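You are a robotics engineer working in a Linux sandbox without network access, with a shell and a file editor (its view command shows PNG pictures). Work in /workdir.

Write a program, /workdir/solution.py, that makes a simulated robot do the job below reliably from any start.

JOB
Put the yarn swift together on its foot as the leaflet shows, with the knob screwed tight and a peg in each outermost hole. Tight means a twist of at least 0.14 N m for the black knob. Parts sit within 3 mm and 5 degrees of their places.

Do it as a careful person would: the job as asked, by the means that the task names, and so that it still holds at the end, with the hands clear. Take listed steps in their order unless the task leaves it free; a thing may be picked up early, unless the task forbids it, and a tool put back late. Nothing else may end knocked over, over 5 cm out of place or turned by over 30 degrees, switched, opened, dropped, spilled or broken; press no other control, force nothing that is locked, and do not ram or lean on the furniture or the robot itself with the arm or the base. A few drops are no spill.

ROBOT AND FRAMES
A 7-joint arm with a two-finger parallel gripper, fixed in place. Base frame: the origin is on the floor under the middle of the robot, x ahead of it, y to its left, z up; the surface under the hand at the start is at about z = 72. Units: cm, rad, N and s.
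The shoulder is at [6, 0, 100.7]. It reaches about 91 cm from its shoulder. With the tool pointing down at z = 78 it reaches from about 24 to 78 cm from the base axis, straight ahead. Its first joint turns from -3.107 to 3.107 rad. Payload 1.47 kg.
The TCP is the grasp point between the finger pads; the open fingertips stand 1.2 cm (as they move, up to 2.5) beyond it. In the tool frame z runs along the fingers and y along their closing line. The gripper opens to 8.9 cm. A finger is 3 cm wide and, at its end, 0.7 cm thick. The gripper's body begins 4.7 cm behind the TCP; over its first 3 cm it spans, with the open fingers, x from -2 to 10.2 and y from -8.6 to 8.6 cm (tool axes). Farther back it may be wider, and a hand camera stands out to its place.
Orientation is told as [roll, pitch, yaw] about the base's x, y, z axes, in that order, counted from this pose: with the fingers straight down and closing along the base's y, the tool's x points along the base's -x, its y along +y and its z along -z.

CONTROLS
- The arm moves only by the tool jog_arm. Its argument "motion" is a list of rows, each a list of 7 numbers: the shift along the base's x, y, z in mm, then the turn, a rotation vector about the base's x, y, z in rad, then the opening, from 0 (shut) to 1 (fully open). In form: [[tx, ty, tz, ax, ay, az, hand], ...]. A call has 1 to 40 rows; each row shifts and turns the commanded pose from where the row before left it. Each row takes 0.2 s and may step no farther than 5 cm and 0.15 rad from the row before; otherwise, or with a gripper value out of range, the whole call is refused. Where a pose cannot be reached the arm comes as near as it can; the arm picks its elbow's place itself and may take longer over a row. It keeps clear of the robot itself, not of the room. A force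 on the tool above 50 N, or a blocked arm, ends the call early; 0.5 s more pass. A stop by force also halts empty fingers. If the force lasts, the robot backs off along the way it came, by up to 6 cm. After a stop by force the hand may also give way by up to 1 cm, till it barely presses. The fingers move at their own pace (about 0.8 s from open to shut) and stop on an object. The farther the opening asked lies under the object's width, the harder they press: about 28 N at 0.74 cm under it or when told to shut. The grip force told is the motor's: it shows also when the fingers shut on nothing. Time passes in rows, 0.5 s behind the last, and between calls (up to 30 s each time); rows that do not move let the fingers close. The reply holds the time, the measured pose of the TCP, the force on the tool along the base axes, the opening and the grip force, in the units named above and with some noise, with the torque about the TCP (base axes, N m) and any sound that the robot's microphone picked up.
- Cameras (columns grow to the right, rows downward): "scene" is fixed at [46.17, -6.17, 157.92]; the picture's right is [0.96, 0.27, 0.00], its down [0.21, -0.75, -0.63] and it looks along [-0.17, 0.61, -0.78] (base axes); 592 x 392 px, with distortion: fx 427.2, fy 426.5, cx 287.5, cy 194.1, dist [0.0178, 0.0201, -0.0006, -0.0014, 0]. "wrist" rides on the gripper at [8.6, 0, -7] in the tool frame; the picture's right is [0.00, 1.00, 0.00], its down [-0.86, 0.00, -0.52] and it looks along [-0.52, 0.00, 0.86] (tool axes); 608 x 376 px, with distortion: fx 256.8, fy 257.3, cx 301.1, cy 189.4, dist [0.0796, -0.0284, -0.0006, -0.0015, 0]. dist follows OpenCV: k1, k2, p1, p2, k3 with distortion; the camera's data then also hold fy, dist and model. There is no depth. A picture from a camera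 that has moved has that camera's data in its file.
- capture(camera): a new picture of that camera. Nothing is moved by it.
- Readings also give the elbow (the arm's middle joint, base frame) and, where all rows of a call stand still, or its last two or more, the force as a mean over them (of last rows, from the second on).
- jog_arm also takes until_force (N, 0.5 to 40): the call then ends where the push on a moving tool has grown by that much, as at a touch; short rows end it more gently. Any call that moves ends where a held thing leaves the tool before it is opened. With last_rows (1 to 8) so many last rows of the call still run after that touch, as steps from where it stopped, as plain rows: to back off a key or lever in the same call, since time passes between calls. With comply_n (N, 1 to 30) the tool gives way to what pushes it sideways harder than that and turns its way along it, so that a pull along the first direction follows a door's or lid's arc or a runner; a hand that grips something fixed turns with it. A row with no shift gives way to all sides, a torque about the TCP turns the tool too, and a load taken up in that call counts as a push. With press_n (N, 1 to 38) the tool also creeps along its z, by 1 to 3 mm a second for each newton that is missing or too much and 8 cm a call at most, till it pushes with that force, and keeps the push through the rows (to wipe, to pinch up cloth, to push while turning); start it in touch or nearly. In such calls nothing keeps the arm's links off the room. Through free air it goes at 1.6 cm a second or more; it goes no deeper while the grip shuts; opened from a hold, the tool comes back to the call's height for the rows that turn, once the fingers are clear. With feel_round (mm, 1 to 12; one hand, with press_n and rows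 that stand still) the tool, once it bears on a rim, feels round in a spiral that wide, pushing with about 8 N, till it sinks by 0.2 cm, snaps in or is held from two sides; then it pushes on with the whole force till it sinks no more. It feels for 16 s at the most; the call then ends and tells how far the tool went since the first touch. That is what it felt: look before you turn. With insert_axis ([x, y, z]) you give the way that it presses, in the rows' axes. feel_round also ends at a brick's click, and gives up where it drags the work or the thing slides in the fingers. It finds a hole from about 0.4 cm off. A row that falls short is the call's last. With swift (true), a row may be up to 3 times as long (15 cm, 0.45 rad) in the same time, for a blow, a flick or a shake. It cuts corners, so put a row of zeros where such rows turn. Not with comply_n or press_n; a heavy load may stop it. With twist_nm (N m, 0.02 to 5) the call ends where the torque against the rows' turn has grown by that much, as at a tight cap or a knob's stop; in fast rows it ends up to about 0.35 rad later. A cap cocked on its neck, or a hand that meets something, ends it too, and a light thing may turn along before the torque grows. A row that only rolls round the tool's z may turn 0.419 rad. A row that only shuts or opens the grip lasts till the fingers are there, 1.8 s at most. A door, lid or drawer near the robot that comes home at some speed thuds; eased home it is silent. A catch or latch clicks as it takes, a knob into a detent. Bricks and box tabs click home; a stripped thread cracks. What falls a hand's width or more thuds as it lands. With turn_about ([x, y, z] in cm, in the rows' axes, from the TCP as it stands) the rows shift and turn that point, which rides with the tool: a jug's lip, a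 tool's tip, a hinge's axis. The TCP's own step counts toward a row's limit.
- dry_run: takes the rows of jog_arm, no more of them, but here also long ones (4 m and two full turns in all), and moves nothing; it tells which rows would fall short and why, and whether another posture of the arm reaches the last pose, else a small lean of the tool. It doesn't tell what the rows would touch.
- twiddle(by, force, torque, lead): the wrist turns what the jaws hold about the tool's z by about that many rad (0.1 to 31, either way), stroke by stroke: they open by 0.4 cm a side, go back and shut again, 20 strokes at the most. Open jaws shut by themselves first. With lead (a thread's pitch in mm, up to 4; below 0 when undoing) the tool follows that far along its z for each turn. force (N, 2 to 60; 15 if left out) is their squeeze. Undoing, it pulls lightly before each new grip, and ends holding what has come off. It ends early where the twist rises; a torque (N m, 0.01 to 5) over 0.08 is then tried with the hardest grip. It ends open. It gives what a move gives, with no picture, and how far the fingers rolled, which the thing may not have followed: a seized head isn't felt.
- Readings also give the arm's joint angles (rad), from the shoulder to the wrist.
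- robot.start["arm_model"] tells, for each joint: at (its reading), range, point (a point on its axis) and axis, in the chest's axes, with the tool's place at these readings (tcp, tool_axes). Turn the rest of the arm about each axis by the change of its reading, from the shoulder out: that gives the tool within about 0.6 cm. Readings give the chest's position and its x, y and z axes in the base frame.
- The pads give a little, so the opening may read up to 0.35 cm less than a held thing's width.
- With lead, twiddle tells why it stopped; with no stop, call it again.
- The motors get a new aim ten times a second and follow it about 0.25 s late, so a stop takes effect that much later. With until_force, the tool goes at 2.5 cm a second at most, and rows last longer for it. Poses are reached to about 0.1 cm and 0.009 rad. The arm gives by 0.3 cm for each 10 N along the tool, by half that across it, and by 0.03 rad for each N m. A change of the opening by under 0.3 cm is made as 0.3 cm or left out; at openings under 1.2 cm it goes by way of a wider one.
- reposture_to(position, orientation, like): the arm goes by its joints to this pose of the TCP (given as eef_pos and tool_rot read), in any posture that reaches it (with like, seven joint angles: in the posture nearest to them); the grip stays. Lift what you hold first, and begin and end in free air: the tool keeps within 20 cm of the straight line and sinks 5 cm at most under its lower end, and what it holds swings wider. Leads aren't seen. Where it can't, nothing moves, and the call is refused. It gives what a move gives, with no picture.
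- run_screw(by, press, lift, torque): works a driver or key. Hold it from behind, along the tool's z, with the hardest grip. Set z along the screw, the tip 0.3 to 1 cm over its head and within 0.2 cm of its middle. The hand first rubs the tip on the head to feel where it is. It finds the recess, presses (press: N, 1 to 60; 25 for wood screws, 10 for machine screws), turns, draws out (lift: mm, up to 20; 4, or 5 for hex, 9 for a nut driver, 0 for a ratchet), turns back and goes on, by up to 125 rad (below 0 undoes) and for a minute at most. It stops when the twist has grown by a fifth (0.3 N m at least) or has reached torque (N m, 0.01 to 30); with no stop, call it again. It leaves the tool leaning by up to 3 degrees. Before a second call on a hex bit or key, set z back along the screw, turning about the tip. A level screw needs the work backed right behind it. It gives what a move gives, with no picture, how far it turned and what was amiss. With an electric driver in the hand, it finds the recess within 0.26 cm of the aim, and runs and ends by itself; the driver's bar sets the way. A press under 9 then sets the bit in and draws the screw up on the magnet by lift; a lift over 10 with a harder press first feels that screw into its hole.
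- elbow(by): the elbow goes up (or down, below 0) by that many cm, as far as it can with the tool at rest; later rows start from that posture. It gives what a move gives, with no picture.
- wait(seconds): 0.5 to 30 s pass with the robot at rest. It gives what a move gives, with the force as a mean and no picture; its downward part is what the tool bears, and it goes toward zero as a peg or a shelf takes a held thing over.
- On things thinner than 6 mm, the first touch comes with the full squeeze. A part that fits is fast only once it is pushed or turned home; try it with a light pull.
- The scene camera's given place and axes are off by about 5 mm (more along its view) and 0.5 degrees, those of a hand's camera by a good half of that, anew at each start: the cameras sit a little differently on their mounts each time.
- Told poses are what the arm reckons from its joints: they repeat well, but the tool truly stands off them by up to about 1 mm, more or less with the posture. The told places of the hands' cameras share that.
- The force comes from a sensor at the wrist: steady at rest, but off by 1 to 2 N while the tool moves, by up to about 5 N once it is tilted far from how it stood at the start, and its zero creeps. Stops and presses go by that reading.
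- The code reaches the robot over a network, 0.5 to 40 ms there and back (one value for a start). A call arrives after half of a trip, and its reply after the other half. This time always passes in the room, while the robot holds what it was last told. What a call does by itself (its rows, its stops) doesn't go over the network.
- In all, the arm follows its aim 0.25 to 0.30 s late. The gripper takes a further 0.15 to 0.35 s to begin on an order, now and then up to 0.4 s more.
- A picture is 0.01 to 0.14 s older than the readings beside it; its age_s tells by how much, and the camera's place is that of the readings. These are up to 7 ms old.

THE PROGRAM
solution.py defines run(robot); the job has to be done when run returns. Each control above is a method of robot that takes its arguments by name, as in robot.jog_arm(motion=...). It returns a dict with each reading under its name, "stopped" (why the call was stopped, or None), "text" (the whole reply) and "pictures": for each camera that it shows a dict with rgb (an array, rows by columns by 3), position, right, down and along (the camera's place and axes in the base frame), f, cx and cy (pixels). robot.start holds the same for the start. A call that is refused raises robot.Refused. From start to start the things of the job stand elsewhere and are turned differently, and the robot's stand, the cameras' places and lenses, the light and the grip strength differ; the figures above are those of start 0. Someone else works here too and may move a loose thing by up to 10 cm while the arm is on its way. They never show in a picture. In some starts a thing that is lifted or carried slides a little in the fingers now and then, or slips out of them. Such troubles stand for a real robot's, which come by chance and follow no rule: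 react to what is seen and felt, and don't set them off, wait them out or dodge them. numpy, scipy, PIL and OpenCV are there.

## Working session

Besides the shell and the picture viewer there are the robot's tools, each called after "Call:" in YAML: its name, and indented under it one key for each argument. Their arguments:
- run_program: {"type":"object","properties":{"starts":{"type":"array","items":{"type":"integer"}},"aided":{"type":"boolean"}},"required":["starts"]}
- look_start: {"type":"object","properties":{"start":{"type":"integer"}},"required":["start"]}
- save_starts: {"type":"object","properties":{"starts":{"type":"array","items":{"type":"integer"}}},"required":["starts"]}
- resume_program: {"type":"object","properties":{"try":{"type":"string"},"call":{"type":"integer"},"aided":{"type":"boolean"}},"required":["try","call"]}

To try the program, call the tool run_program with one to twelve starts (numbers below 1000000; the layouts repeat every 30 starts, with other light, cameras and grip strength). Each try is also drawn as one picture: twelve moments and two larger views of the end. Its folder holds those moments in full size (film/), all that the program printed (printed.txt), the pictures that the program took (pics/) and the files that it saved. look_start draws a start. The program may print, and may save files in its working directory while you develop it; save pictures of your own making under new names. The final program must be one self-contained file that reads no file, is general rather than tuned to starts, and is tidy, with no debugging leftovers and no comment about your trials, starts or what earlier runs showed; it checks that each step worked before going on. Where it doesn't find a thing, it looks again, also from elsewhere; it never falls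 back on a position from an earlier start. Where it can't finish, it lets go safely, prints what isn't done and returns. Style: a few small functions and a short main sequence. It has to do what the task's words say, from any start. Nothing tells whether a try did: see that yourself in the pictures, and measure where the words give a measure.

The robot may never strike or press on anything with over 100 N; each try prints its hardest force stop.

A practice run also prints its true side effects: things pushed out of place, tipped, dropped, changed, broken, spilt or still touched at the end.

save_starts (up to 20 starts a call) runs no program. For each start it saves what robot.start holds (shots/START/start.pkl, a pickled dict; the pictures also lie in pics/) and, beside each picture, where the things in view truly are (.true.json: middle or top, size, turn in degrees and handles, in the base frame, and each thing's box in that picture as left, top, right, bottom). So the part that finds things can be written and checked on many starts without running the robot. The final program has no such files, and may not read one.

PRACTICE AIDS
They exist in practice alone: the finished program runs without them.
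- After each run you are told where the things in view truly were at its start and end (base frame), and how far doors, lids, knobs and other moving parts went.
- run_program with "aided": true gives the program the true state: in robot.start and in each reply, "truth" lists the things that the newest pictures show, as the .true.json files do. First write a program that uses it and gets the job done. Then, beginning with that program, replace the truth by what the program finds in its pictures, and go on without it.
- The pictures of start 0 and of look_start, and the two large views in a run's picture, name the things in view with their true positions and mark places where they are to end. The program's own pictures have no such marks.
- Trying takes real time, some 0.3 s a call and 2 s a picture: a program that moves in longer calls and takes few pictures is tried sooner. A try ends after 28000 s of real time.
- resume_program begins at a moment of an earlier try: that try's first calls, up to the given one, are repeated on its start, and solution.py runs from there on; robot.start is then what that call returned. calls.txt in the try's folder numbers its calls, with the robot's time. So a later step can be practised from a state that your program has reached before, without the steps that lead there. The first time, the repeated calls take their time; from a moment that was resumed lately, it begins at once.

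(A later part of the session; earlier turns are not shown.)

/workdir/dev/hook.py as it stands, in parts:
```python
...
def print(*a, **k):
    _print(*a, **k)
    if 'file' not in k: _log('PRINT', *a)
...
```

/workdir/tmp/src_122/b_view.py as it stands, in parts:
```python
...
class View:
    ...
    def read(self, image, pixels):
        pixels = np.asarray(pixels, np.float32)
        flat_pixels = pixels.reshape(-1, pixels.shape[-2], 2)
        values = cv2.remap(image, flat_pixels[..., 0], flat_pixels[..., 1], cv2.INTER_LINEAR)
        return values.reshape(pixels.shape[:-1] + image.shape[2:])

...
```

View /workdir/runs/122_start409/film.png

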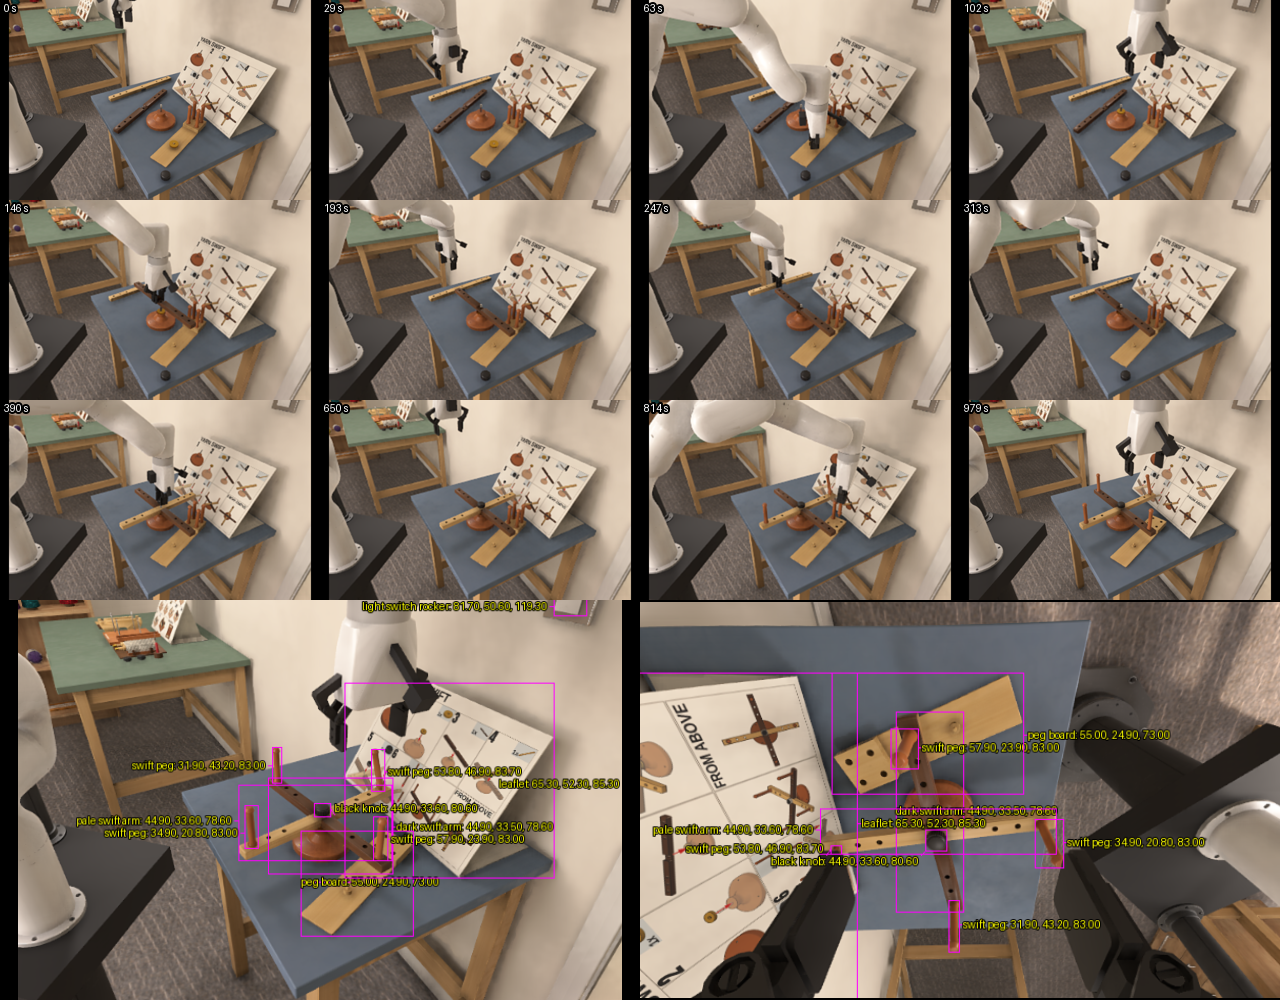

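```bash
cd /workdir && grep -n -E "washer|PRINT|jog_arm" runs/122_start452/log.txt | head -110 | cut -c1-210
```

```text
15:    sight washer [48.28 31.09 73.17]  [-0.02 -0.01  0.02] ;
20:STATE washer 20
21:pick washer
24:    measure washer [48.28 31.05 73.21] ang 0.0 tilt 0.0 moved [-0.   -0.05  0.04] share 1.00 views 2 | err [-0.02 -0.05  0.06] truetilt 0
26:    measure washer [48.3  31.07 73.18] ang 0.0 tilt 0.0 moved [ 0.02  0.02 -0.02] share 1.00 views 1 | err [-0.   -0.03  0.03] truetilt 0
27:  [27] jog_arm t=61.2 [48.28, 31.08, 75.61] F [0.0, 0.0, 0.0] w 4.76    
29:  [30] jog_arm t=67.1 [37.9, 47.59, 84.61] F [0.4, -0.1, -0.1] w 0.0 stopped in row 10: the held thing left the tool   
30:PRINT a part slipped out of the fingers; looking again
31:survey washer
35:    measure washer [37.84 47.77 77.23] ang -0.0 tilt 0.0 moved [0.04 0.02 0.03] share 0.05 views 3 | err [-6.46 12.17  5.28] truetilt 0
36:    is_seated False washer
37:    sight washer [44.26 35.65 72.11]  [-0.04  0.05  0.16] ;
42:pick washer
45:    measure washer [44.3  35.6  72.04] ang 0.0 tilt 0.0 moved [ 0.04 -0.05 -0.07] share 0.80 views 2 | err [0.   0.   0.09] truetilt 0
47:    measure washer [44.32 35.6  72.03] ang 0.0 tilt 0.0 moved [ 0.02 -0.   -0.01] share 0.92 views 1 | err [ 0.02 -0.    0.08] truetilt 0
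48:  [45] jog_arm t=102.8 [44.33, 35.71, 74.72] F [0.1, 0.8, 1.6] w 4.79    
49:PRINT the fingers missed the washer; looking again
50:survey washer
54:    measure washer [37.85 47.78 77.21] ang -0.0 tilt 0.0 moved [0.05 0.04 0.01] share 0.04 views 3 | err [-7.15 13.18  5.26] truetilt 0
55:    is_seated False washer
56:    sight washer [45.04 34.64 72.06]  [0.04 0.04 0.11] ;
61:pick washer
64:    measure washer [45.05 34.62 72.  ] ang 0.0 tilt 0.0 moved [ 0.01 -0.03 -0.06] share 0.81 views 2 | err [0.05 0.02 0.05] truetilt 0
66:    measure washer [45.07 34.61 71.99] ang 0.0 tilt 0.0 moved [ 0.02 -0.   -0.01] share 0.81 views 1 | err [0.07 0.01 0.04] truetilt 0
67:  [62] jog_arm t=144.5 [45.11, 34.61, 74.71] F [-1.5, -0.9, 4.0] w 4.88    
68:PRINT the fingers missed the washer; looking again
69:survey washer
73:    measure washer [37.85 47.8  77.24] ang -0.0 tilt 0.0 moved [0.05 0.05 0.04] share 0.04 views 3 | err [-7.55 13.6   5.29] truetilt 0
74:    is_seated False washer
75:    sight washer [45.42 34.2  72.07]  [ 0.02 -0.    0.12] ;
80:pick washer
83:    measure washer [45.47 34.19 72.02] ang 0.0 tilt 0.0 moved [ 0.05 -0.   -0.05] share 0.81 views 2 | err [ 0.07 -0.01  0.07] truetilt 0
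85:    measure washer [45.5  34.19 72.  ] ang 0.0 tilt 0.0 moved [ 0.03 -0.   -0.01] share 0.80 views 1 | err [ 0.1  -0.01  0.05] truetilt 0
86:  [79] jog_arm t=186.3 [45.49, 34.21, 74.71] F [-0.4, 0.0, 0.4] w 4.85 stopped in row 17: TOUCH   
87:PRINT the fingers met something at the washer; looking again
88:survey washer
92:    measure washer [37.83 47.79 77.21] ang 0.0 tilt 0.0 moved [0.03 0.04 0.01] share 0.04 views 3 | err [-7.57 13.59  5.26] truetilt 0
93:    is_seated False washer
94:    sight washer [45.44 34.21 72.06]  [0.04 0.01 0.11] ;
99:pick washer
102:    measure washer [45.45 34.19 72.04] ang 0.0 tilt 0.0 moved [ 0.02 -0.03 -0.02] share 0.85 views 2 | err [ 0.05 -0.01  0.09] truetilt 0
104:    measure washer [45.49 34.17 72.02] ang 0.0 tilt 0.0 moved [ 0.04 -0.01 -0.02] share 0.85 views 1 | err [ 0.09 -0.03  0.07] truetilt 0
105:  [94] jog_arm t=222.6 [45.47, 34.23, 74.7] F [-1.4, -0.5, 3.6] w 4.85    
106:PRINT the fingers missed the washer; looking again
107:survey washer
111:    measure washer [37.83 47.78 77.18] ang -0.0 tilt 0.0 moved [ 0.03  0.04 -0.02] share 0.04 views 3 | err [-8.57 14.68  5.23] truetilt 0
112:    is_seated False washer
113:    sight washer [46.39 33.07 72.05]  [-0.01 -0.03  0.1 ] ;
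118:pick washer
121:    measure washer [46.44 33.07 72.06] ang 0.0 tilt 0.0 moved [ 0.05 -0.    0.01] share 0.84 views 2 | err [ 0.04 -0.03  0.11] truetilt 0
123:    measure washer [46.45 33.09 72.04] ang 0.0 tilt 0.0 moved [ 0.01  0.01 -0.01] share 0.82 views 1 | err [ 0.05 -0.01  0.09] truetilt 0
124:  [111] jog_arm t=263.4 [46.44, 33.1, 74.69] F [-0.4, 0.0, 2.7] w 4.85    
125:PRINT the fingers missed the washer; looking again
126:survey washer
130:    measure washer [37.84 47.8  77.18] ang -0.0 tilt 0.1 moved [ 0.03  0.05 -0.02] share 0.04 views 3 | err [-9.06 15.2   5.23] truetilt 0
131:    is_seated False washer
132:    sight washer [46.9  32.59 72.05]  [ 0.   -0.01  0.1 ] ;
137:pick washer
140:    measure washer [46.94 32.54 72.04] ang 0.0 tilt 0.0 moved [ 0.04 -0.05 -0.01] share 0.83 views 2 | err [ 0.04 -0.06  0.09] truetilt 0
142:    measure washer [46.95 32.58 72.02] ang 0.0 tilt 0.0 moved [ 0.01  0.04 -0.02] share 0.86 views 1 | err [ 0.05 -0.02  0.07] truetilt 0
143:  [128] jog_arm t=303.6 [46.94, 32.52, 74.73] F [-0.4, -0.3, 0.4] w 4.85 stopped in row 17: TOUCH   
144:PRINT the fingers met something at the washer; looking again
145:survey washer
149:    measure washer [37.83 47.78 77.16] ang -0.0 tilt 0.0 moved [ 0.03  0.04 -0.04] share 0.04 views 3 | err [-9.07 15.18  5.21] truetilt 0
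150:    is_seated False washer
151:    sight washer [46.9  32.57 72.04]  [ 0.   -0.03  0.09] ;
156:pick washer
159:    measure washer [46.93 32.58 72.04] ang 0.0 tilt 0.0 moved [0.03 0.01 0.01] share 0.83 views 2 | err [ 0.03 -0.02  0.09] truetilt 0
161:    measure washer [46.96 32.57 72.03] ang 0.0 tilt 0.0 moved [ 0.02 -0.   -0.01] share 0.88 views 1 | err [ 0.06 -0.03  0.08] truetilt 0
162:  [143] jog_arm t=339.7 [47.0, 32.62, 74.71] F [-1.2, -1.1, 3.4] w 4.85    
163:PRINT the fingers missed the washer; looking again
164:survey washer
168:    measure washer [37.84 47.79 77.24] ang -0.0 tilt 0.0 moved [0.04 0.05 0.04] share 0.04 views 3 | err [-9.56 15.59  5.29] truetilt 0
169:    is_seated False washer
170:    sight washer [47.36 32.19 72.07]  [-0.04 -0.01  0.12] ;
175:pick washer
178:    measure washer [47.39 32.16 72.01] ang 0.0 tilt 0.0 moved [ 0.04 -0.03 -0.05] share 0.83 views 2 | err [-0.01 -0.04  0.06] truetilt 0
180:    measure washer [47.42 32.15 72.01] ang 0.0 tilt 0.0 moved [ 0.02 -0.01 -0.01] share 0.87 views 1 | err [ 0.02 -0.05  0.06] truetilt 0
181:  [160] jog_arm t=380.6 [47.46, 32.21, 74.71] F [-1.5, -0.8, 3.9] w 4.85    
182:PRINT the fingers missed the washer; looking again
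183:survey washer
187:    measure washer [37.84 47.78 77.22] ang -0.0 tilt 0.0 moved [0.04 0.04 0.02] share 0.04 views 3 | err [-8.96 14.88  5.27] truetilt 0
188:    is_seated False washer
189:    sight washer [46.79 32.94 72.07]  [-0.01  0.04  0.12] ;
194:pick washer
197:    measure washer [46.82 32.91 72.04] ang 0.0 tilt 0.0 moved [ 0.04 -0.03 -0.03] share 0.83 views 2 | err [0.02 0.01 0.09] truetilt 0
199:    measure washer [46.83 32.92 72.03] ang 0.0 tilt 0.0 moved [ 0.01  0.   -0.01] share 0.91 views 1 | err [0.03 0.02 0.08] truetilt 0
200:  [177] jog_arm t=421.1 [46.79, 32.97, 74.62] F [-0.2, 0.7, 0.5] w 4.79    
203:    measure washer [37.79 47.65 82.11] ang -120.0 tilt 0.2 moved [ 0.01 -0.02 -0.05] share 1.00 views 1 | err [-0.01  0.05 -0.04] truetilt 0
204:    measure washer [37.79 47.65 82.11] ang -120.0 tilt 0.2 moved [ 0.01 -0.02 -0.05] share 1.00 views 1 | err [-0.01  0.05 -0.04] truetilt 0
207:  [191] jog_arm t=447.3 [37.92, 47.77, 82.22] F [-0.1, 0.0, -0.1] w 3.4 stopped in row 12: TOUCH   
208:  [192] jog_arm t=448.5 [37.92, 47.76, 82.22] F [-0.2, 0.1, 0.2] w 3.4 stopped in row 3: TOUCH   
209:  [193] jog_arm t=454.2 [37.84, 47.77, 79.79] F [-0.3, -0.4, 0.5] w 3.4 stopped in row 3: it sank and bears again, or is held from two sides   [-0.06, 0.01, -2.4]
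210:  [194] jog_arm t=455.8 [37.85, 47.79, 79.79] F [-0.4, -0.1, -0.1] w 3.4    
211:    let_go washer [37.86 47.78 77.18] F [-0.4, -0.1, -0.1]
212:survey washer
216:    measure washer [37.84 47.77 77.42] ang 0.0 tilt 0.1 moved [-0.05  0.01  0.22] share 0.71 views 3 | err [ 0.04 -0.03  0.17] truetilt 0
217:    is_seated True washer
231:  [211] jog_arm t=497.5 [21.21, 61.73, 74.87] F [0.1, 0.1, -0.4] w 4.2    
238:  [225] jog_arm t=527.8 [38.61, 45.91, 80.79] F [0.0, 0.0, -1.3] w 2.6    
259:  [242] jog_arm t=565.0 [17.2, 68.98, 74.9] F [0.3, 0.0, -0.2] w 4.23    
267:  [251] jog_arm t=584.2 [34.73, 46.44, 80.56] F [0.3, 0.1, 0.2] w 2.6 stopped in row 18: TOUCH   
288:  [268] jog_arm t=622.7 [38.08, 60.81, 75.16] F [-0.2, 0.1, -0.2] w 4.61    
296:  [277] jog_arm t=638.9 [37.89, 47.76, 83.56] F [-0.3, -0.2, 0.1] w 3.08 stopped in row 8: TOUCH   
297:  [278] jog_arm t=640.0 [37.89, 47.76, 83.56] F [-0.2, 0.1, 0.1] w 3.08 stopped in row 3: TOUCH   
298:  [279] jog_arm t=641.1 [37.89, 47.76, 83.56] F [0.1, 0.2, 0.2] w 3.08 stopped in row 3: TOUCH   
299:  [280] jog_arm t=642.5 [37.89, 47.76, 83.57] F [-1.0, 0.6, -0.2] w 3.04 stopped in row 5: TOUCH   
300:  [281] jog_arm t=643.7 [37.89, 47.76, 83.57] F [-0.5, -0.4, -0.2] w 3.04 stopped in row 3: TOUCH   
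323:  [305] jog_arm t=845.1 [61.37, 37.55, 82.63] F [-0.2, 0.3, -0.3] w 2.75    
327:PRINT the peg has slid in the fingers; looking again
```

```bash
cd /workdir && python3 - <<'EOF'
import glob,re,numpy as np
rows=[]
for f in sorted(glob.glob('runs/*/log.txt')):
    n=int(f.split('/')[1][:3])
    if n<85: continue
    L=open(f).read().split('\n')
    for i,l in enumerate(L):
        if 'is_seated' in l and l.strip().endswith('peg'):
            m=re.search(r'share ([\d.]+) views \d+ \| err \[(.*?)\] truetilt (\d+)',L[i-1])
            if m:
                e=np.array(m[2].split(),float)
                rows.append((f.split('/')[1],float(m[1]),e,int(m[3]),'True' in l,L[i-1][:75]))
good=[r for r in rows if np.hypot(*r[2][:2])<0.5 and r[3]<5 and abs(r[2][2])<.5]
bad=[r for r in rows if not(np.hypot(*r[2][:2])<0.5 and r[3]<5 and abs(r[2][2])<.5)]
s=np.array([r[1] for r in good]); print(len(good),np.percentile(s,[0,0.1,0.5,1,2,5,10,50]))
for r in sorted(good,key=lambda r:r[1])[:25]: print(r)
print('bad')
for r in sorted(bad,key=lambda r:-r[1])[:25]: print(r)
EOF
```

```text
1605 [0.73  0.74  0.77  0.78  0.81  0.85  0.874 0.92 ]
('111_start109', 0.73, array([0.09, 0.03, 0.03]), 0, True, '    measure peg [54.79 46.43 78.03] ang 142.6 tilt 0.1 moved [-0.   -0.05  ')
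('092_start253', 0.74, array([ 0.01, -0.06,  0.07]), 0, True, '    measure peg [23.63 25.65 78.07] ang 119.4 tilt 0.3 moved [-0.05  0.05  ')
('111_start109', 0.74, array([0.08, 0.05, 0.05]), 0, True, '    measure peg [54.78 46.46 78.05] ang 142.6 tilt 0.1 moved [-0.   -0.03  ')
('103_start282', 0.75, array([ 0.13, -0.13, -0.14]), 1, True, '    measure peg [48.5  59.71 78.26] ang 137.7 tilt 0.5 moved [-0.24  0.07  ')
('092_start253', 0.76, array([ 0.03, -0.08,  0.08]), 0, True, '    measure peg [23.65 25.63 78.08] ang 119.4 tilt 0.3 moved [-0.03  0.04  ')
('103_start282', 0.76, array([-0.04, -0.06,  0.07]), 0, True, '    measure peg [49.76 36.74 78.07] ang 137.8 tilt 0.1 moved [-0.08 -0.02  ')
('103_start282', 0.76, array([ 0.11, -0.13, -0.12]), 1, True, '    measure peg [48.48 59.72 78.28] ang 137.7 tilt 0.7 moved [-0.26  0.1   ')
('103_start282', 0.76, array([ 0.12, -0.14, -0.1 ]), 1, True, '    measure peg [48.49 59.71 78.3 ] ang 137.7 tilt 0.7 moved [-0.25  0.09  ')
('103_start282', 0.77, array([ 0.09, -0.13, -0.07]), 1, False, '    measure peg [48.47 59.71 78.33] ang 137.7 tilt 0.6 moved [-0.26  0.09  ')
('103_start282', 0.77, array([ 0.08, -0.17,  0.01]), 1, False, '    measure peg [48.54 59.71 78.41] ang 137.7 tilt 1.1 moved [-0.2   0.1   ')
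('103_start282', 0.77, array([ 0.11, -0.14, -0.12]), 1, True, '    measure peg [48.49 59.7  78.28] ang 137.7 tilt 0.6 moved [-0.25  0.08  ')
('103_start282', 0.77, array([ 0.13, -0.14, -0.12]), 1, True, '    measure peg [48.5  59.71 78.28] ang 137.7 tilt 0.6 moved [-0.24  0.08  ')
('103_start282', 0.77, array([ 0.07, -0.13, -0.08]), 1, False, '    measure peg [48.44 59.71 78.32] ang 137.7 tilt 0.6 moved [-0.28  0.09  ')
('111_start109', 0.77, array([0.07, 0.04, 0.03]), 0, True, '    measure peg [54.77 46.45 78.03] ang 142.7 tilt 0.1 moved [ 0.02 -0.06  ')
('103_start282', 0.78, array([ 0.1 , -0.12, -0.08]), 1, False, '    measure peg [48.47 59.73 78.32] ang 137.7 tilt 0.7 moved [-0.27  0.1   ')
('103_start282', 0.78, array([ 0.09, -0.18, -0.02]), 1, False, '    measure peg [48.55 59.7  78.38] ang 137.7 tilt 1.1 moved [-0.21  0.09  ')
('103_start282', 0.78, array([ 0.11, -0.14, -0.1 ]), 1, True, '    measure peg [48.49 59.71 78.3 ] ang 137.7 tilt 0.6 moved [-0.26  0.1   ')
('103_start282', 0.78, array([ 0.12, -0.13, -0.11]), 1, True, '    measure peg [48.49 59.72 78.29] ang 137.7 tilt 0.7 moved [-0.26  0.09  ')
('103_start282', 0.78, array([ 0.1 , -0.12, -0.06]), 1, False, '    measure peg [48.47 59.73 78.34] ang 137.7 tilt 0.6 moved [-0.28  0.11  ')
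('103_start282', 0.78, array([ 0.1 , -0.14, -0.08]), 1, False, '    measure peg [48.47 59.71 78.32] ang 137.7 tilt 0.7 moved [-0.28  0.11  ')
('122_start138', 0.78, array([ 0.04, -0.06, -0.03]), 0, True, '    measure peg [47.63 53.44 77.97] ang 142.5 tilt 0.1 moved [-0.07 -0.03 -')
('103_start282', 0.79, array([ 0.11, -0.13, -0.08]), 1, False, '    measure peg [48.48 59.72 78.32] ang 137.7 tilt 0.6 moved [-0.27  0.08  ')
('103_start282', 0.79, array([ 0.11, -0.12, -0.09]), 1, False, '    measure peg [48.49 59.72 78.31] ang 137.7 tilt 0.6 moved [-0.25  0.09  ')
('111_start109', 0.79, array([0.07, 0.04, 0.07]), 0, True, '    measure peg [54.77 46.43 78.07] ang 142.6 tilt 0.1 moved [-0.02 -0.06  ')
('103_start282', 0.8, array([ 0.1 , -0.14, -0.08]), 1, False, '    measure peg [48.47 59.72 78.32] ang 137.7 tilt 0.6 moved [-0.26  0.09  ')
bad
('102_start75', 0.66, array([-0.55, -0.32,  0.11]), 11, False, '    measure peg [19.9  44.28 78.61] ang 63.9 tilt 1.3 moved [0.21 0.13 0.61')
('102_start75', 0.64, array([-0.53, -0.32,  0.1 ]), 11, False, '    measure peg [19.92 44.27 78.6 ] ang 63.9 tilt 1.2 moved [0.25 0.12 0.6 ')
('102_start75', 0.64, array([-0.55, -0.33,  0.11]), 11, False, '    measure peg [19.9  44.27 78.61] ang 63.9 tilt 1.3 moved [0.22 0.13 0.61')
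('102_start75', 0.63, array([-0.56, -0.34,  0.06]), 11, False, '    measure peg [19.88 44.28 78.56] ang 64.0 tilt 1.5 moved [0.22 0.16 0.56')
('102_start75', 0.63, array([-0.56, -0.32,  0.15]), 11, False, '    measure peg [19.88 44.28 78.65] ang 63.9 tilt 1.4 moved [0.21 0.14 0.65')
('102_start75', 0.63, array([-0.56, -0.33,  0.15]), 11, False, '    measure peg [19.88 44.28 78.65] ang 63.9 tilt 1.3 moved [0.22 0.13 0.65')
('102_start75', 0.63, array([-0.57, -0.32,  0.12]), 11, False, '    measure peg [19.87 44.28 78.63] ang 63.9 tilt 1.3 moved [0.19 0.13 0.63')
('102_start75', 0.62, array([-0.57, -0.33,  0.13]), 11, False, '    measure peg [19.88 44.27 78.63] ang 63.9 tilt 1.3 moved [0.2  0.14 0.63')
('102_start75', 0.62, array([-0.58, -0.34,  0.16]), 11, False, '    measure peg [19.86 44.26 78.66] ang 63.9 tilt 1.3 moved [0.2  0.12 0.66')
('102_start75', 0.59, array([-0.46, -0.17, -0.7 ]), 11, True, '    measure peg [20.06 44.33 77.8 ] ang 63.8 tilt 0.2 moved [ 0.39  0.17 -0')
('102_start75', 0.57, array([-0.58, -0.21, -0.49]), 11, True, '    measure peg [19.95 44.29 78.01] ang 63.8 tilt 0.3 moved [0.28 0.14 0.01')
('102_start75', 0.57, array([-0.49, -0.21, -0.65]), 11, True, '    measure peg [20.03 44.28 77.85] ang 63.8 tilt 0.3 moved [ 0.37  0.13 -0')
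('102_start75', 0.57, array([-0.53, -0.2 , -0.51]), 11, True, '    measure peg [20.   44.29 77.99] ang 63.8 tilt 0.3 moved [ 0.32  0.14 -0')
('102_start75', 0.55, array([-0.54, -0.2 , -0.47]), 11, True, '    measure peg [19.98 44.3  78.03] ang 63.8 tilt 0.2 moved [0.3  0.14 0.03')
('122_start409', 0.52, array([ 0.94, -0.32, -0.54]), 16, True, '    measure peg [54.74 46.59 78.16] ang 142.9 tilt 0.1 moved [-0.02  0.15  ')
('122_start409', 0.52, array([ 0.94, -0.3 , -0.5 ]), 16, True, '    measure peg [54.73 46.6  78.2 ] ang 142.8 tilt 0.1 moved [-0.04  0.16  ')
('122_start409', 0.5, array([ 0.95, -0.3 , -0.63]), 16, True, '    measure peg [54.74 46.61 78.07] ang 142.9 tilt 0.1 moved [-0.03  0.16  ')
('102_start75', 0.49, array([-0.49, -0.07, -0.65]), 11, True, '    measure peg [20.   44.4  77.85] ang 62.1 tilt 0.4 moved [ 0.13 -0.22 -0')
('122_start409', 0.49, array([ 0.93, -0.32, -0.58]), 16, True, '    measure peg [54.73 46.58 78.12] ang 142.9 tilt 0.1 moved [-0.03  0.13  ')
('102_start75', 0.48, array([-0.68, -0.15, -0.33]), 11, True, '    measure peg [19.83 44.32 78.17] ang 63.9 tilt 0.3 moved [0.16 0.19 0.17')
('102_start75', 0.48, array([-0.41, -0.06, -0.64]), 11, True, '    measure peg [20.1  44.41 77.86] ang 62.1 tilt 0.3 moved [ 0.19 -0.2  -0')
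('102_start75', 0.47, array([-0.45, -0.07, -0.58]), 11, True, '    measure peg [20.06 44.4  77.92] ang 62.1 tilt 0.4 moved [ 0.16 -0.23 -0')
('102_start75', 0.47, array([-0.71, -0.16, -0.29]), 11, True, '    measure peg [19.81 44.32 78.21] ang 63.9 tilt 0.3 moved [0.13 0.18 0.21')
('102_start75', 0.47, array([-0.61, -0.08, -0.46]), 11, True, '    measure peg [19.9  44.41 78.04] ang 63.8 tilt 0.2 moved [0.21 0.25 0.04')
('102_start75', 0.46, array([-0.71, -0.15, -0.3 ]), 11, True, '    measure peg [19.81 44.33 78.2 ] ang 63.8 tilt 0.3 moved [0.14 0.18 0.2 ')
```

```bash
cd /workdir && grep -n "pegs \[" runs/122_start409/log.txt | cut -c1-160 | head -20; n=$(grep -n "16)" runs/122_start409/log.txt | head -1 | cut -d: -f1); sed -n "$((n-85)),$((n-8))p" runs/122_start409/log.txt | cut -c1-170
```

```text
266:      peg at [0.01 0.   1.91] face -90 arms [[77.7, 79.5], [77.7, 79.5]] pegs [(84.9, 0)]
270:      peg at [0.01 0.02 1.05] face -90 arms [[77.7, 79.5], [77.7, 79.5]] pegs [(84.1, 0)]
274:      peg at [-0.01  0.03  0.56] face -90 arms [[77.7, 79.5], [77.7, 79.5]] pegs [(83.6, 0)]
278:      peg at [-0.03  0.02  0.01] face -90 arms [[77.7, 79.5], [77.7, 79.5]] pegs [(83.0, 0)]
313:      peg at [-0.02  0.    2.  ] face 90 arms [[77.7, 79.5], [77.7, 79.5]] pegs [(83.0, 0), (85.0, 1)]
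317:      peg at [0.03 0.05 0.89] face 90 arms [[77.7, 79.5], [77.7, 79.5]] pegs [(83.7, 16), (83.9, 1)]
321:      peg at [0.02 0.05 0.56] face 90 arms [[77.7, 79.5], [77.7, 79.5]] pegs [(83.7, 16), (83.6, 1)]
325:      peg at [0.   0.05 0.1 ] face 90 arms [[77.7, 79.5], [77.7, 79.5]] pegs [(83.7, 16), (83.1, 1)]
410:      peg at [ 0.02 -0.01  1.93] face -90 arms [[77.7, 79.5], [77.7, 79.5]] pegs [(85.0, 0), (83.7, 16), (83.0, 0)]
414:      peg at [-0.01 -0.04  0.92] face -90 arms [[77.7, 79.5], [77.7, 79.5]] pegs [(84.0, 0), (83.7, 16), (83.0, 0)]
418:      peg at [ 0.   -0.04  0.61] face -90 arms [[77.7, 79.5], [77.7, 79.5]] pegs [(83.7, 0), (83.7, 16), (83.0, 0)]
422:      peg at [-0.01 -0.04  0.06] face -90 arms [[77.7, 79.5], [77.7, 79.5]] pegs [(83.1, 0), (83.7, 16), (83.0, 0)]
457:      peg at [-0.01  0.01  1.92] face 90 arms [[77.7, 79.5], [77.7, 79.5]] pegs [(83.0, 0), (84.9, 0), (83.7, 16), (83.0, 0)]
461:      peg at [-0.02  0.05  0.96] face 90 arms [[77.7, 79.5], [77.7, 79.5]] pegs [(83.0, 0), (84.0, 0), (83.7, 16), (83.0, 0)]
465:      peg at [-0.    0.04  0.68] face 90 arms [[77.7, 79.5], [77.7, 79.5]] pegs [(83.0, 0), (83.7, 0), (83.7, 16), (83.0, 0)]
469:      peg at [ 0.01  0.06 -0.01] face 90 arms [[77.7, 79.5], [77.7, 79.5]] pegs [(83.0, 0), (83.0, 0), (83.7, 16), (83.0, 0)]
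  [214] jog_arm t=637.3 [60.06, 32.13, 82.53] F [-0.3, -0.9, -0.1] w 1.73    
  [215] jog_arm t=638.8 [60.06, 32.13, 82.53] F [-0.2, -1.1, -0.1] w 1.73    
    let_go peg [60.12 32.14 72.5 ] F [-0.2, -1.1, -0.1]
survey peg
  [221] pic 60 [28.24, 45.23, 106.05] [0.005, -0.004, -0.806]
  [223] pic 61 [44.34, 37.11, 106.05] [0.002, 0.126, -2.379]
  [225] pic 62 [55.23, 18.48, 105.97] [-0.005, -0.002, 2.339]
    find_cross [142.]
    measure foot [44.96 33.51 72.  ] ang 0.0 tilt 0.0 moved [ 0.01 -0.06  0.  ] share 0.62 views 3 
    measure cross [45.02 33.56 77.7 ] ang 142.1 tilt 0.0 moved [0.05 0.05 0.  ] share 0.80 views 3 | err [ 0.12 -0.04  0.  ] truetilt 0
    measure peg [32.11 43.48 78.08] ang 142.1 tilt 0.2 moved [-0.13 -0.03  0.08] share 0.16 views 3 | err [-24.38   9.99   5.58] truetilt 0
    is_seated False peg
    measure peg [35.03 20.74 78.28] ang 142.1 tilt 0.2 moved [-0.04 -0.03  0.28] share 0.10 views 3 | err [-21.46 -12.75   5.78] truetilt 0
    is_seated False peg
    measure peg [57.87 23.46 78.56] ang 142.1 tilt 0.2 moved [ 0.08 -0.14  0.56] share 0.07 views 3 | err [-2.23 -8.63  6.06] truetilt 0
    is_seated False peg
    measure peg [55.15 45.92 78.06] ang 142.1 tilt 0.5 moved [ 0.18 -0.42  0.06] share 0.21 views 3 | err [-2.87  8.96  5.56] truetilt 0
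    is_seated False peg
    sight peg [61.59 35.52 72.5 ]  [ 0.09 -0.08  0.  ] ; [56.59 33.52 72.5 ]  [0.09 0.02 0.  ] ; [60.17 32.02 72.5 ]  [ 0.07 -0.08  0.  ] ; [58.08 36.98 72.5 ]  [ 0.08 -0
pick peg
  [227] pic 63 [53.63, 29.51, 92.64] [-0.002, 0.1, -1.224]
  [229] pic 64 [66.04, 33.94, 92.57] [0.002, 0.101, -1.224]
    measure peg [60.13 32.07 72.5 ] ang 0.0 tilt 0.0 moved [-0.03  0.05  0.  ] share 0.72 views 2 | err [ 0.03 -0.03  0.  ] truetilt 0
  [231] pic 65 [60.17, 31.97, 87.11] [0.002, 0.101, -1.224]
    measure peg [60.15 32.09 72.5 ] ang 0.0 tilt 0.0 moved [0.02 0.02 0.  ] share 0.94 views 1 | err [ 0.05 -0.01  0.  ] truetilt 0
  [232] jog_arm t=680.2 [60.13, 32.0, 82.63] F [-0.5, -1.1, -0.2] w 2.81    
insert
  [236] pic 66 [53.97, 47.16, 92.15] [0.0, 0.096, 2.48]
    measure peg [53.99 47.11 82.02] ang 142.1 tilt 0.3 moved [ 0.01 -0.04  0.01] share 0.96 views 1 | err [0.01 0.02 0.02] truetilt 1
    measure peg [53.99 47.11 82.01] ang 142.1 tilt 0.3 moved [ 0.   -0.04  0.  ] share 0.95 views 1 | err [0.01 0.03 0.01] truetilt 1
    measure pale [45.   33.64 77.7 ] ang 52.1 tilt 0.0 moved [-0.01  0.09  0.  ] share 0.66 views 1 | err [0.1  0.04 0.  ] truetilt 0
    centred_on_hole [54.95 46.44 78.  ] shift [0.01 0.01 0.  ] False
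    sight_hole [54.97 46.46 78.  ] shift [0.02 0.02 0.  ]
  [239] pic 67 [54.9, 46.49, 90.05] [-0.005, 0.101, 2.48]
      peg at [0.01 0.   1.91] face -90 arms [[77.7, 79.5], [77.7, 79.5]] pegs [(84.9, 0)]
    measure peg [54.95 46.42 79.88] ang 142.1 tilt 0.1 moved [-0.04 -0.07 -0.03] share 0.95 views 1 | err [-0.06  0.02 -0.02] truetilt 0
  [240] jog_arm t=697.6 [54.9, 46.51, 89.19] F [-0.4, -1.0, 0.2] w 1.73    
  [241] pic 68 [54.9, 46.51, 89.19] [-0.005, 0.101, 2.48]
      peg at [0.01 0.02 1.05] face -90 arms [[77.7, 79.5], [77.7, 79.5]] pegs [(84.1, 0)]
    sag_between 0.05
  [242] jog_arm t=700.2 [54.88, 46.52, 88.7] F [-0.4, -1.0, 0.1] w 1.73    
  [243] pic 69 [54.88, 46.52, 88.7] [-0.005, 0.101, 2.48]
      peg at [-0.01  0.03  0.56] face -90 arms [[77.7, 79.5], [77.7, 79.5]] pegs [(83.6, 0)]
    sag_between 0.15
  [244] jog_arm t=703.0 [54.86, 46.51, 88.15] F [-0.4, -1.0, 0.3] w 1.73    
  [245] pic 70 [54.86, 46.51, 88.15] [-0.005, 0.101, 2.48]
      peg at [-0.03  0.02  0.01] face -90 arms [[77.7, 79.5], [77.7, 79.5]] pegs [(83.0, 0)]
    sag_between 0.05
    drop_in True
    let_go peg [54.94 46.48 78.01] F [-0.4, -1.0, 0.3]
survey peg
  [251] pic 71 [28.27, 45.27, 106.08] [0.004, 0.002, -0.81]
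  [253] pic 72 [44.43, 37.09, 105.93] [-0.005, 0.12, -2.377]
  [255] pic 73 [55.19, 18.47, 105.88] [0.004, 0.0, 2.335]
    find_cross [142.]
    measure foot [44.97 33.53 72.  ] ang 0.0 tilt 0.0 moved [ 0.01 -0.04  0.  ] share 0.61 views 3 
    measure cross [45.02 33.58 77.7 ] ang 142.0 tilt 0.0 moved [0.05 0.05 0.  ] share 0.79 views 3 | err [ 0.12 -0.02  0.  ] truetilt 0
    measure peg [32.11 43.73 78.1 ] ang 142.0 tilt 0.3 moved [-0.14  0.18  0.1 ] share 0.11 views 3 | err [-22.88  -2.7    0.1 ] truetilt 0
    is_seated False peg
    measure peg [35.05 20.95 78.25] ang 142.0 tilt 0.1 moved [0.   0.14 0.25] share 0.09 views 3 | err [-21.44 -12.56   5.75] truetilt 0
    is_seated False peg
    measure peg [57.96 23.48 78.58] ang 142.0 tilt 0.4 moved [ 0.18 -0.12  0.58] share 0.08 views 3 | err [ 1.44 -9.99  6.08] truetilt 0
    is_seated False peg
    measure peg [55.04 46.37 78.09] ang 142.0 tilt 0.1 moved [0.05 0.02 0.09] share 0.84 views 3 | err [ 0.03 -0.04  0.09] truetilt 0
    is_seated True peg
    sight peg [61.59 35.54 72.5 ]  [ 0.09 -0.06  0.  ] ; [58.09 37.01 72.5 ]  [0.09 0.01 0.  ] ; [56.61 33.53 72.5 ]  [0.11 0.03 0.  ] ;
pick peg
  [257] pic 74 [51.21, 38.04, 92.64] [-0.002, -0.002, -2.269]
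  [259] pic 75 [62.01, 29.11, 92.59] [-0.002, -0.002, -2.269]
    measure peg [56.57 33.55 72.5 ] ang 0.0 tilt 0.0 moved [-0.04  0.02  0.  ] share 0.84 views 2 | err [0.07 0.05 0.  ] truetilt 0
  [261] pic 76 [56.53, 33.52, 87.11] [0.003, 0.002, -2.269]
    measure peg [56.56 33.55 72.5 ] ang 0.0 tilt 0.0 moved [-0.01 -0.    0.  ] share 0.88 views 1 | err [0.06 0.05 0.  ] truetilt 0
  [262] jog_arm t=743.7 [56.6, 33.54, 82.65] F [-0.6, -1.1, 0.7] w 2.83    
insert
  [266] pic 77 [34.12, 21.58, 92.1] [0.0, -0.002, 2.478]
    measure peg [34.19 21.67 81.96] ang 142.0 tilt 0.6 moved [0.11 0.06 0.01] share 1.00 views 1 | err [ 0.05  0.04 -0.04] truetilt 1
    measure peg [34.18 21.68 81.95] ang 142.0 tilt 0.6 moved [0.1  0.07 0.  ] share 1.00 views 1 | err [ 0.04  0.05 -0.05] truetilt 1
    measure pale [45.01 33.62 77.7 ] ang -128.0 tilt 0.0 moved [-0.    0.05  0.  ] share 0.67 views 1 | err [0.01 0.02 0.  ] truetilt 0
```

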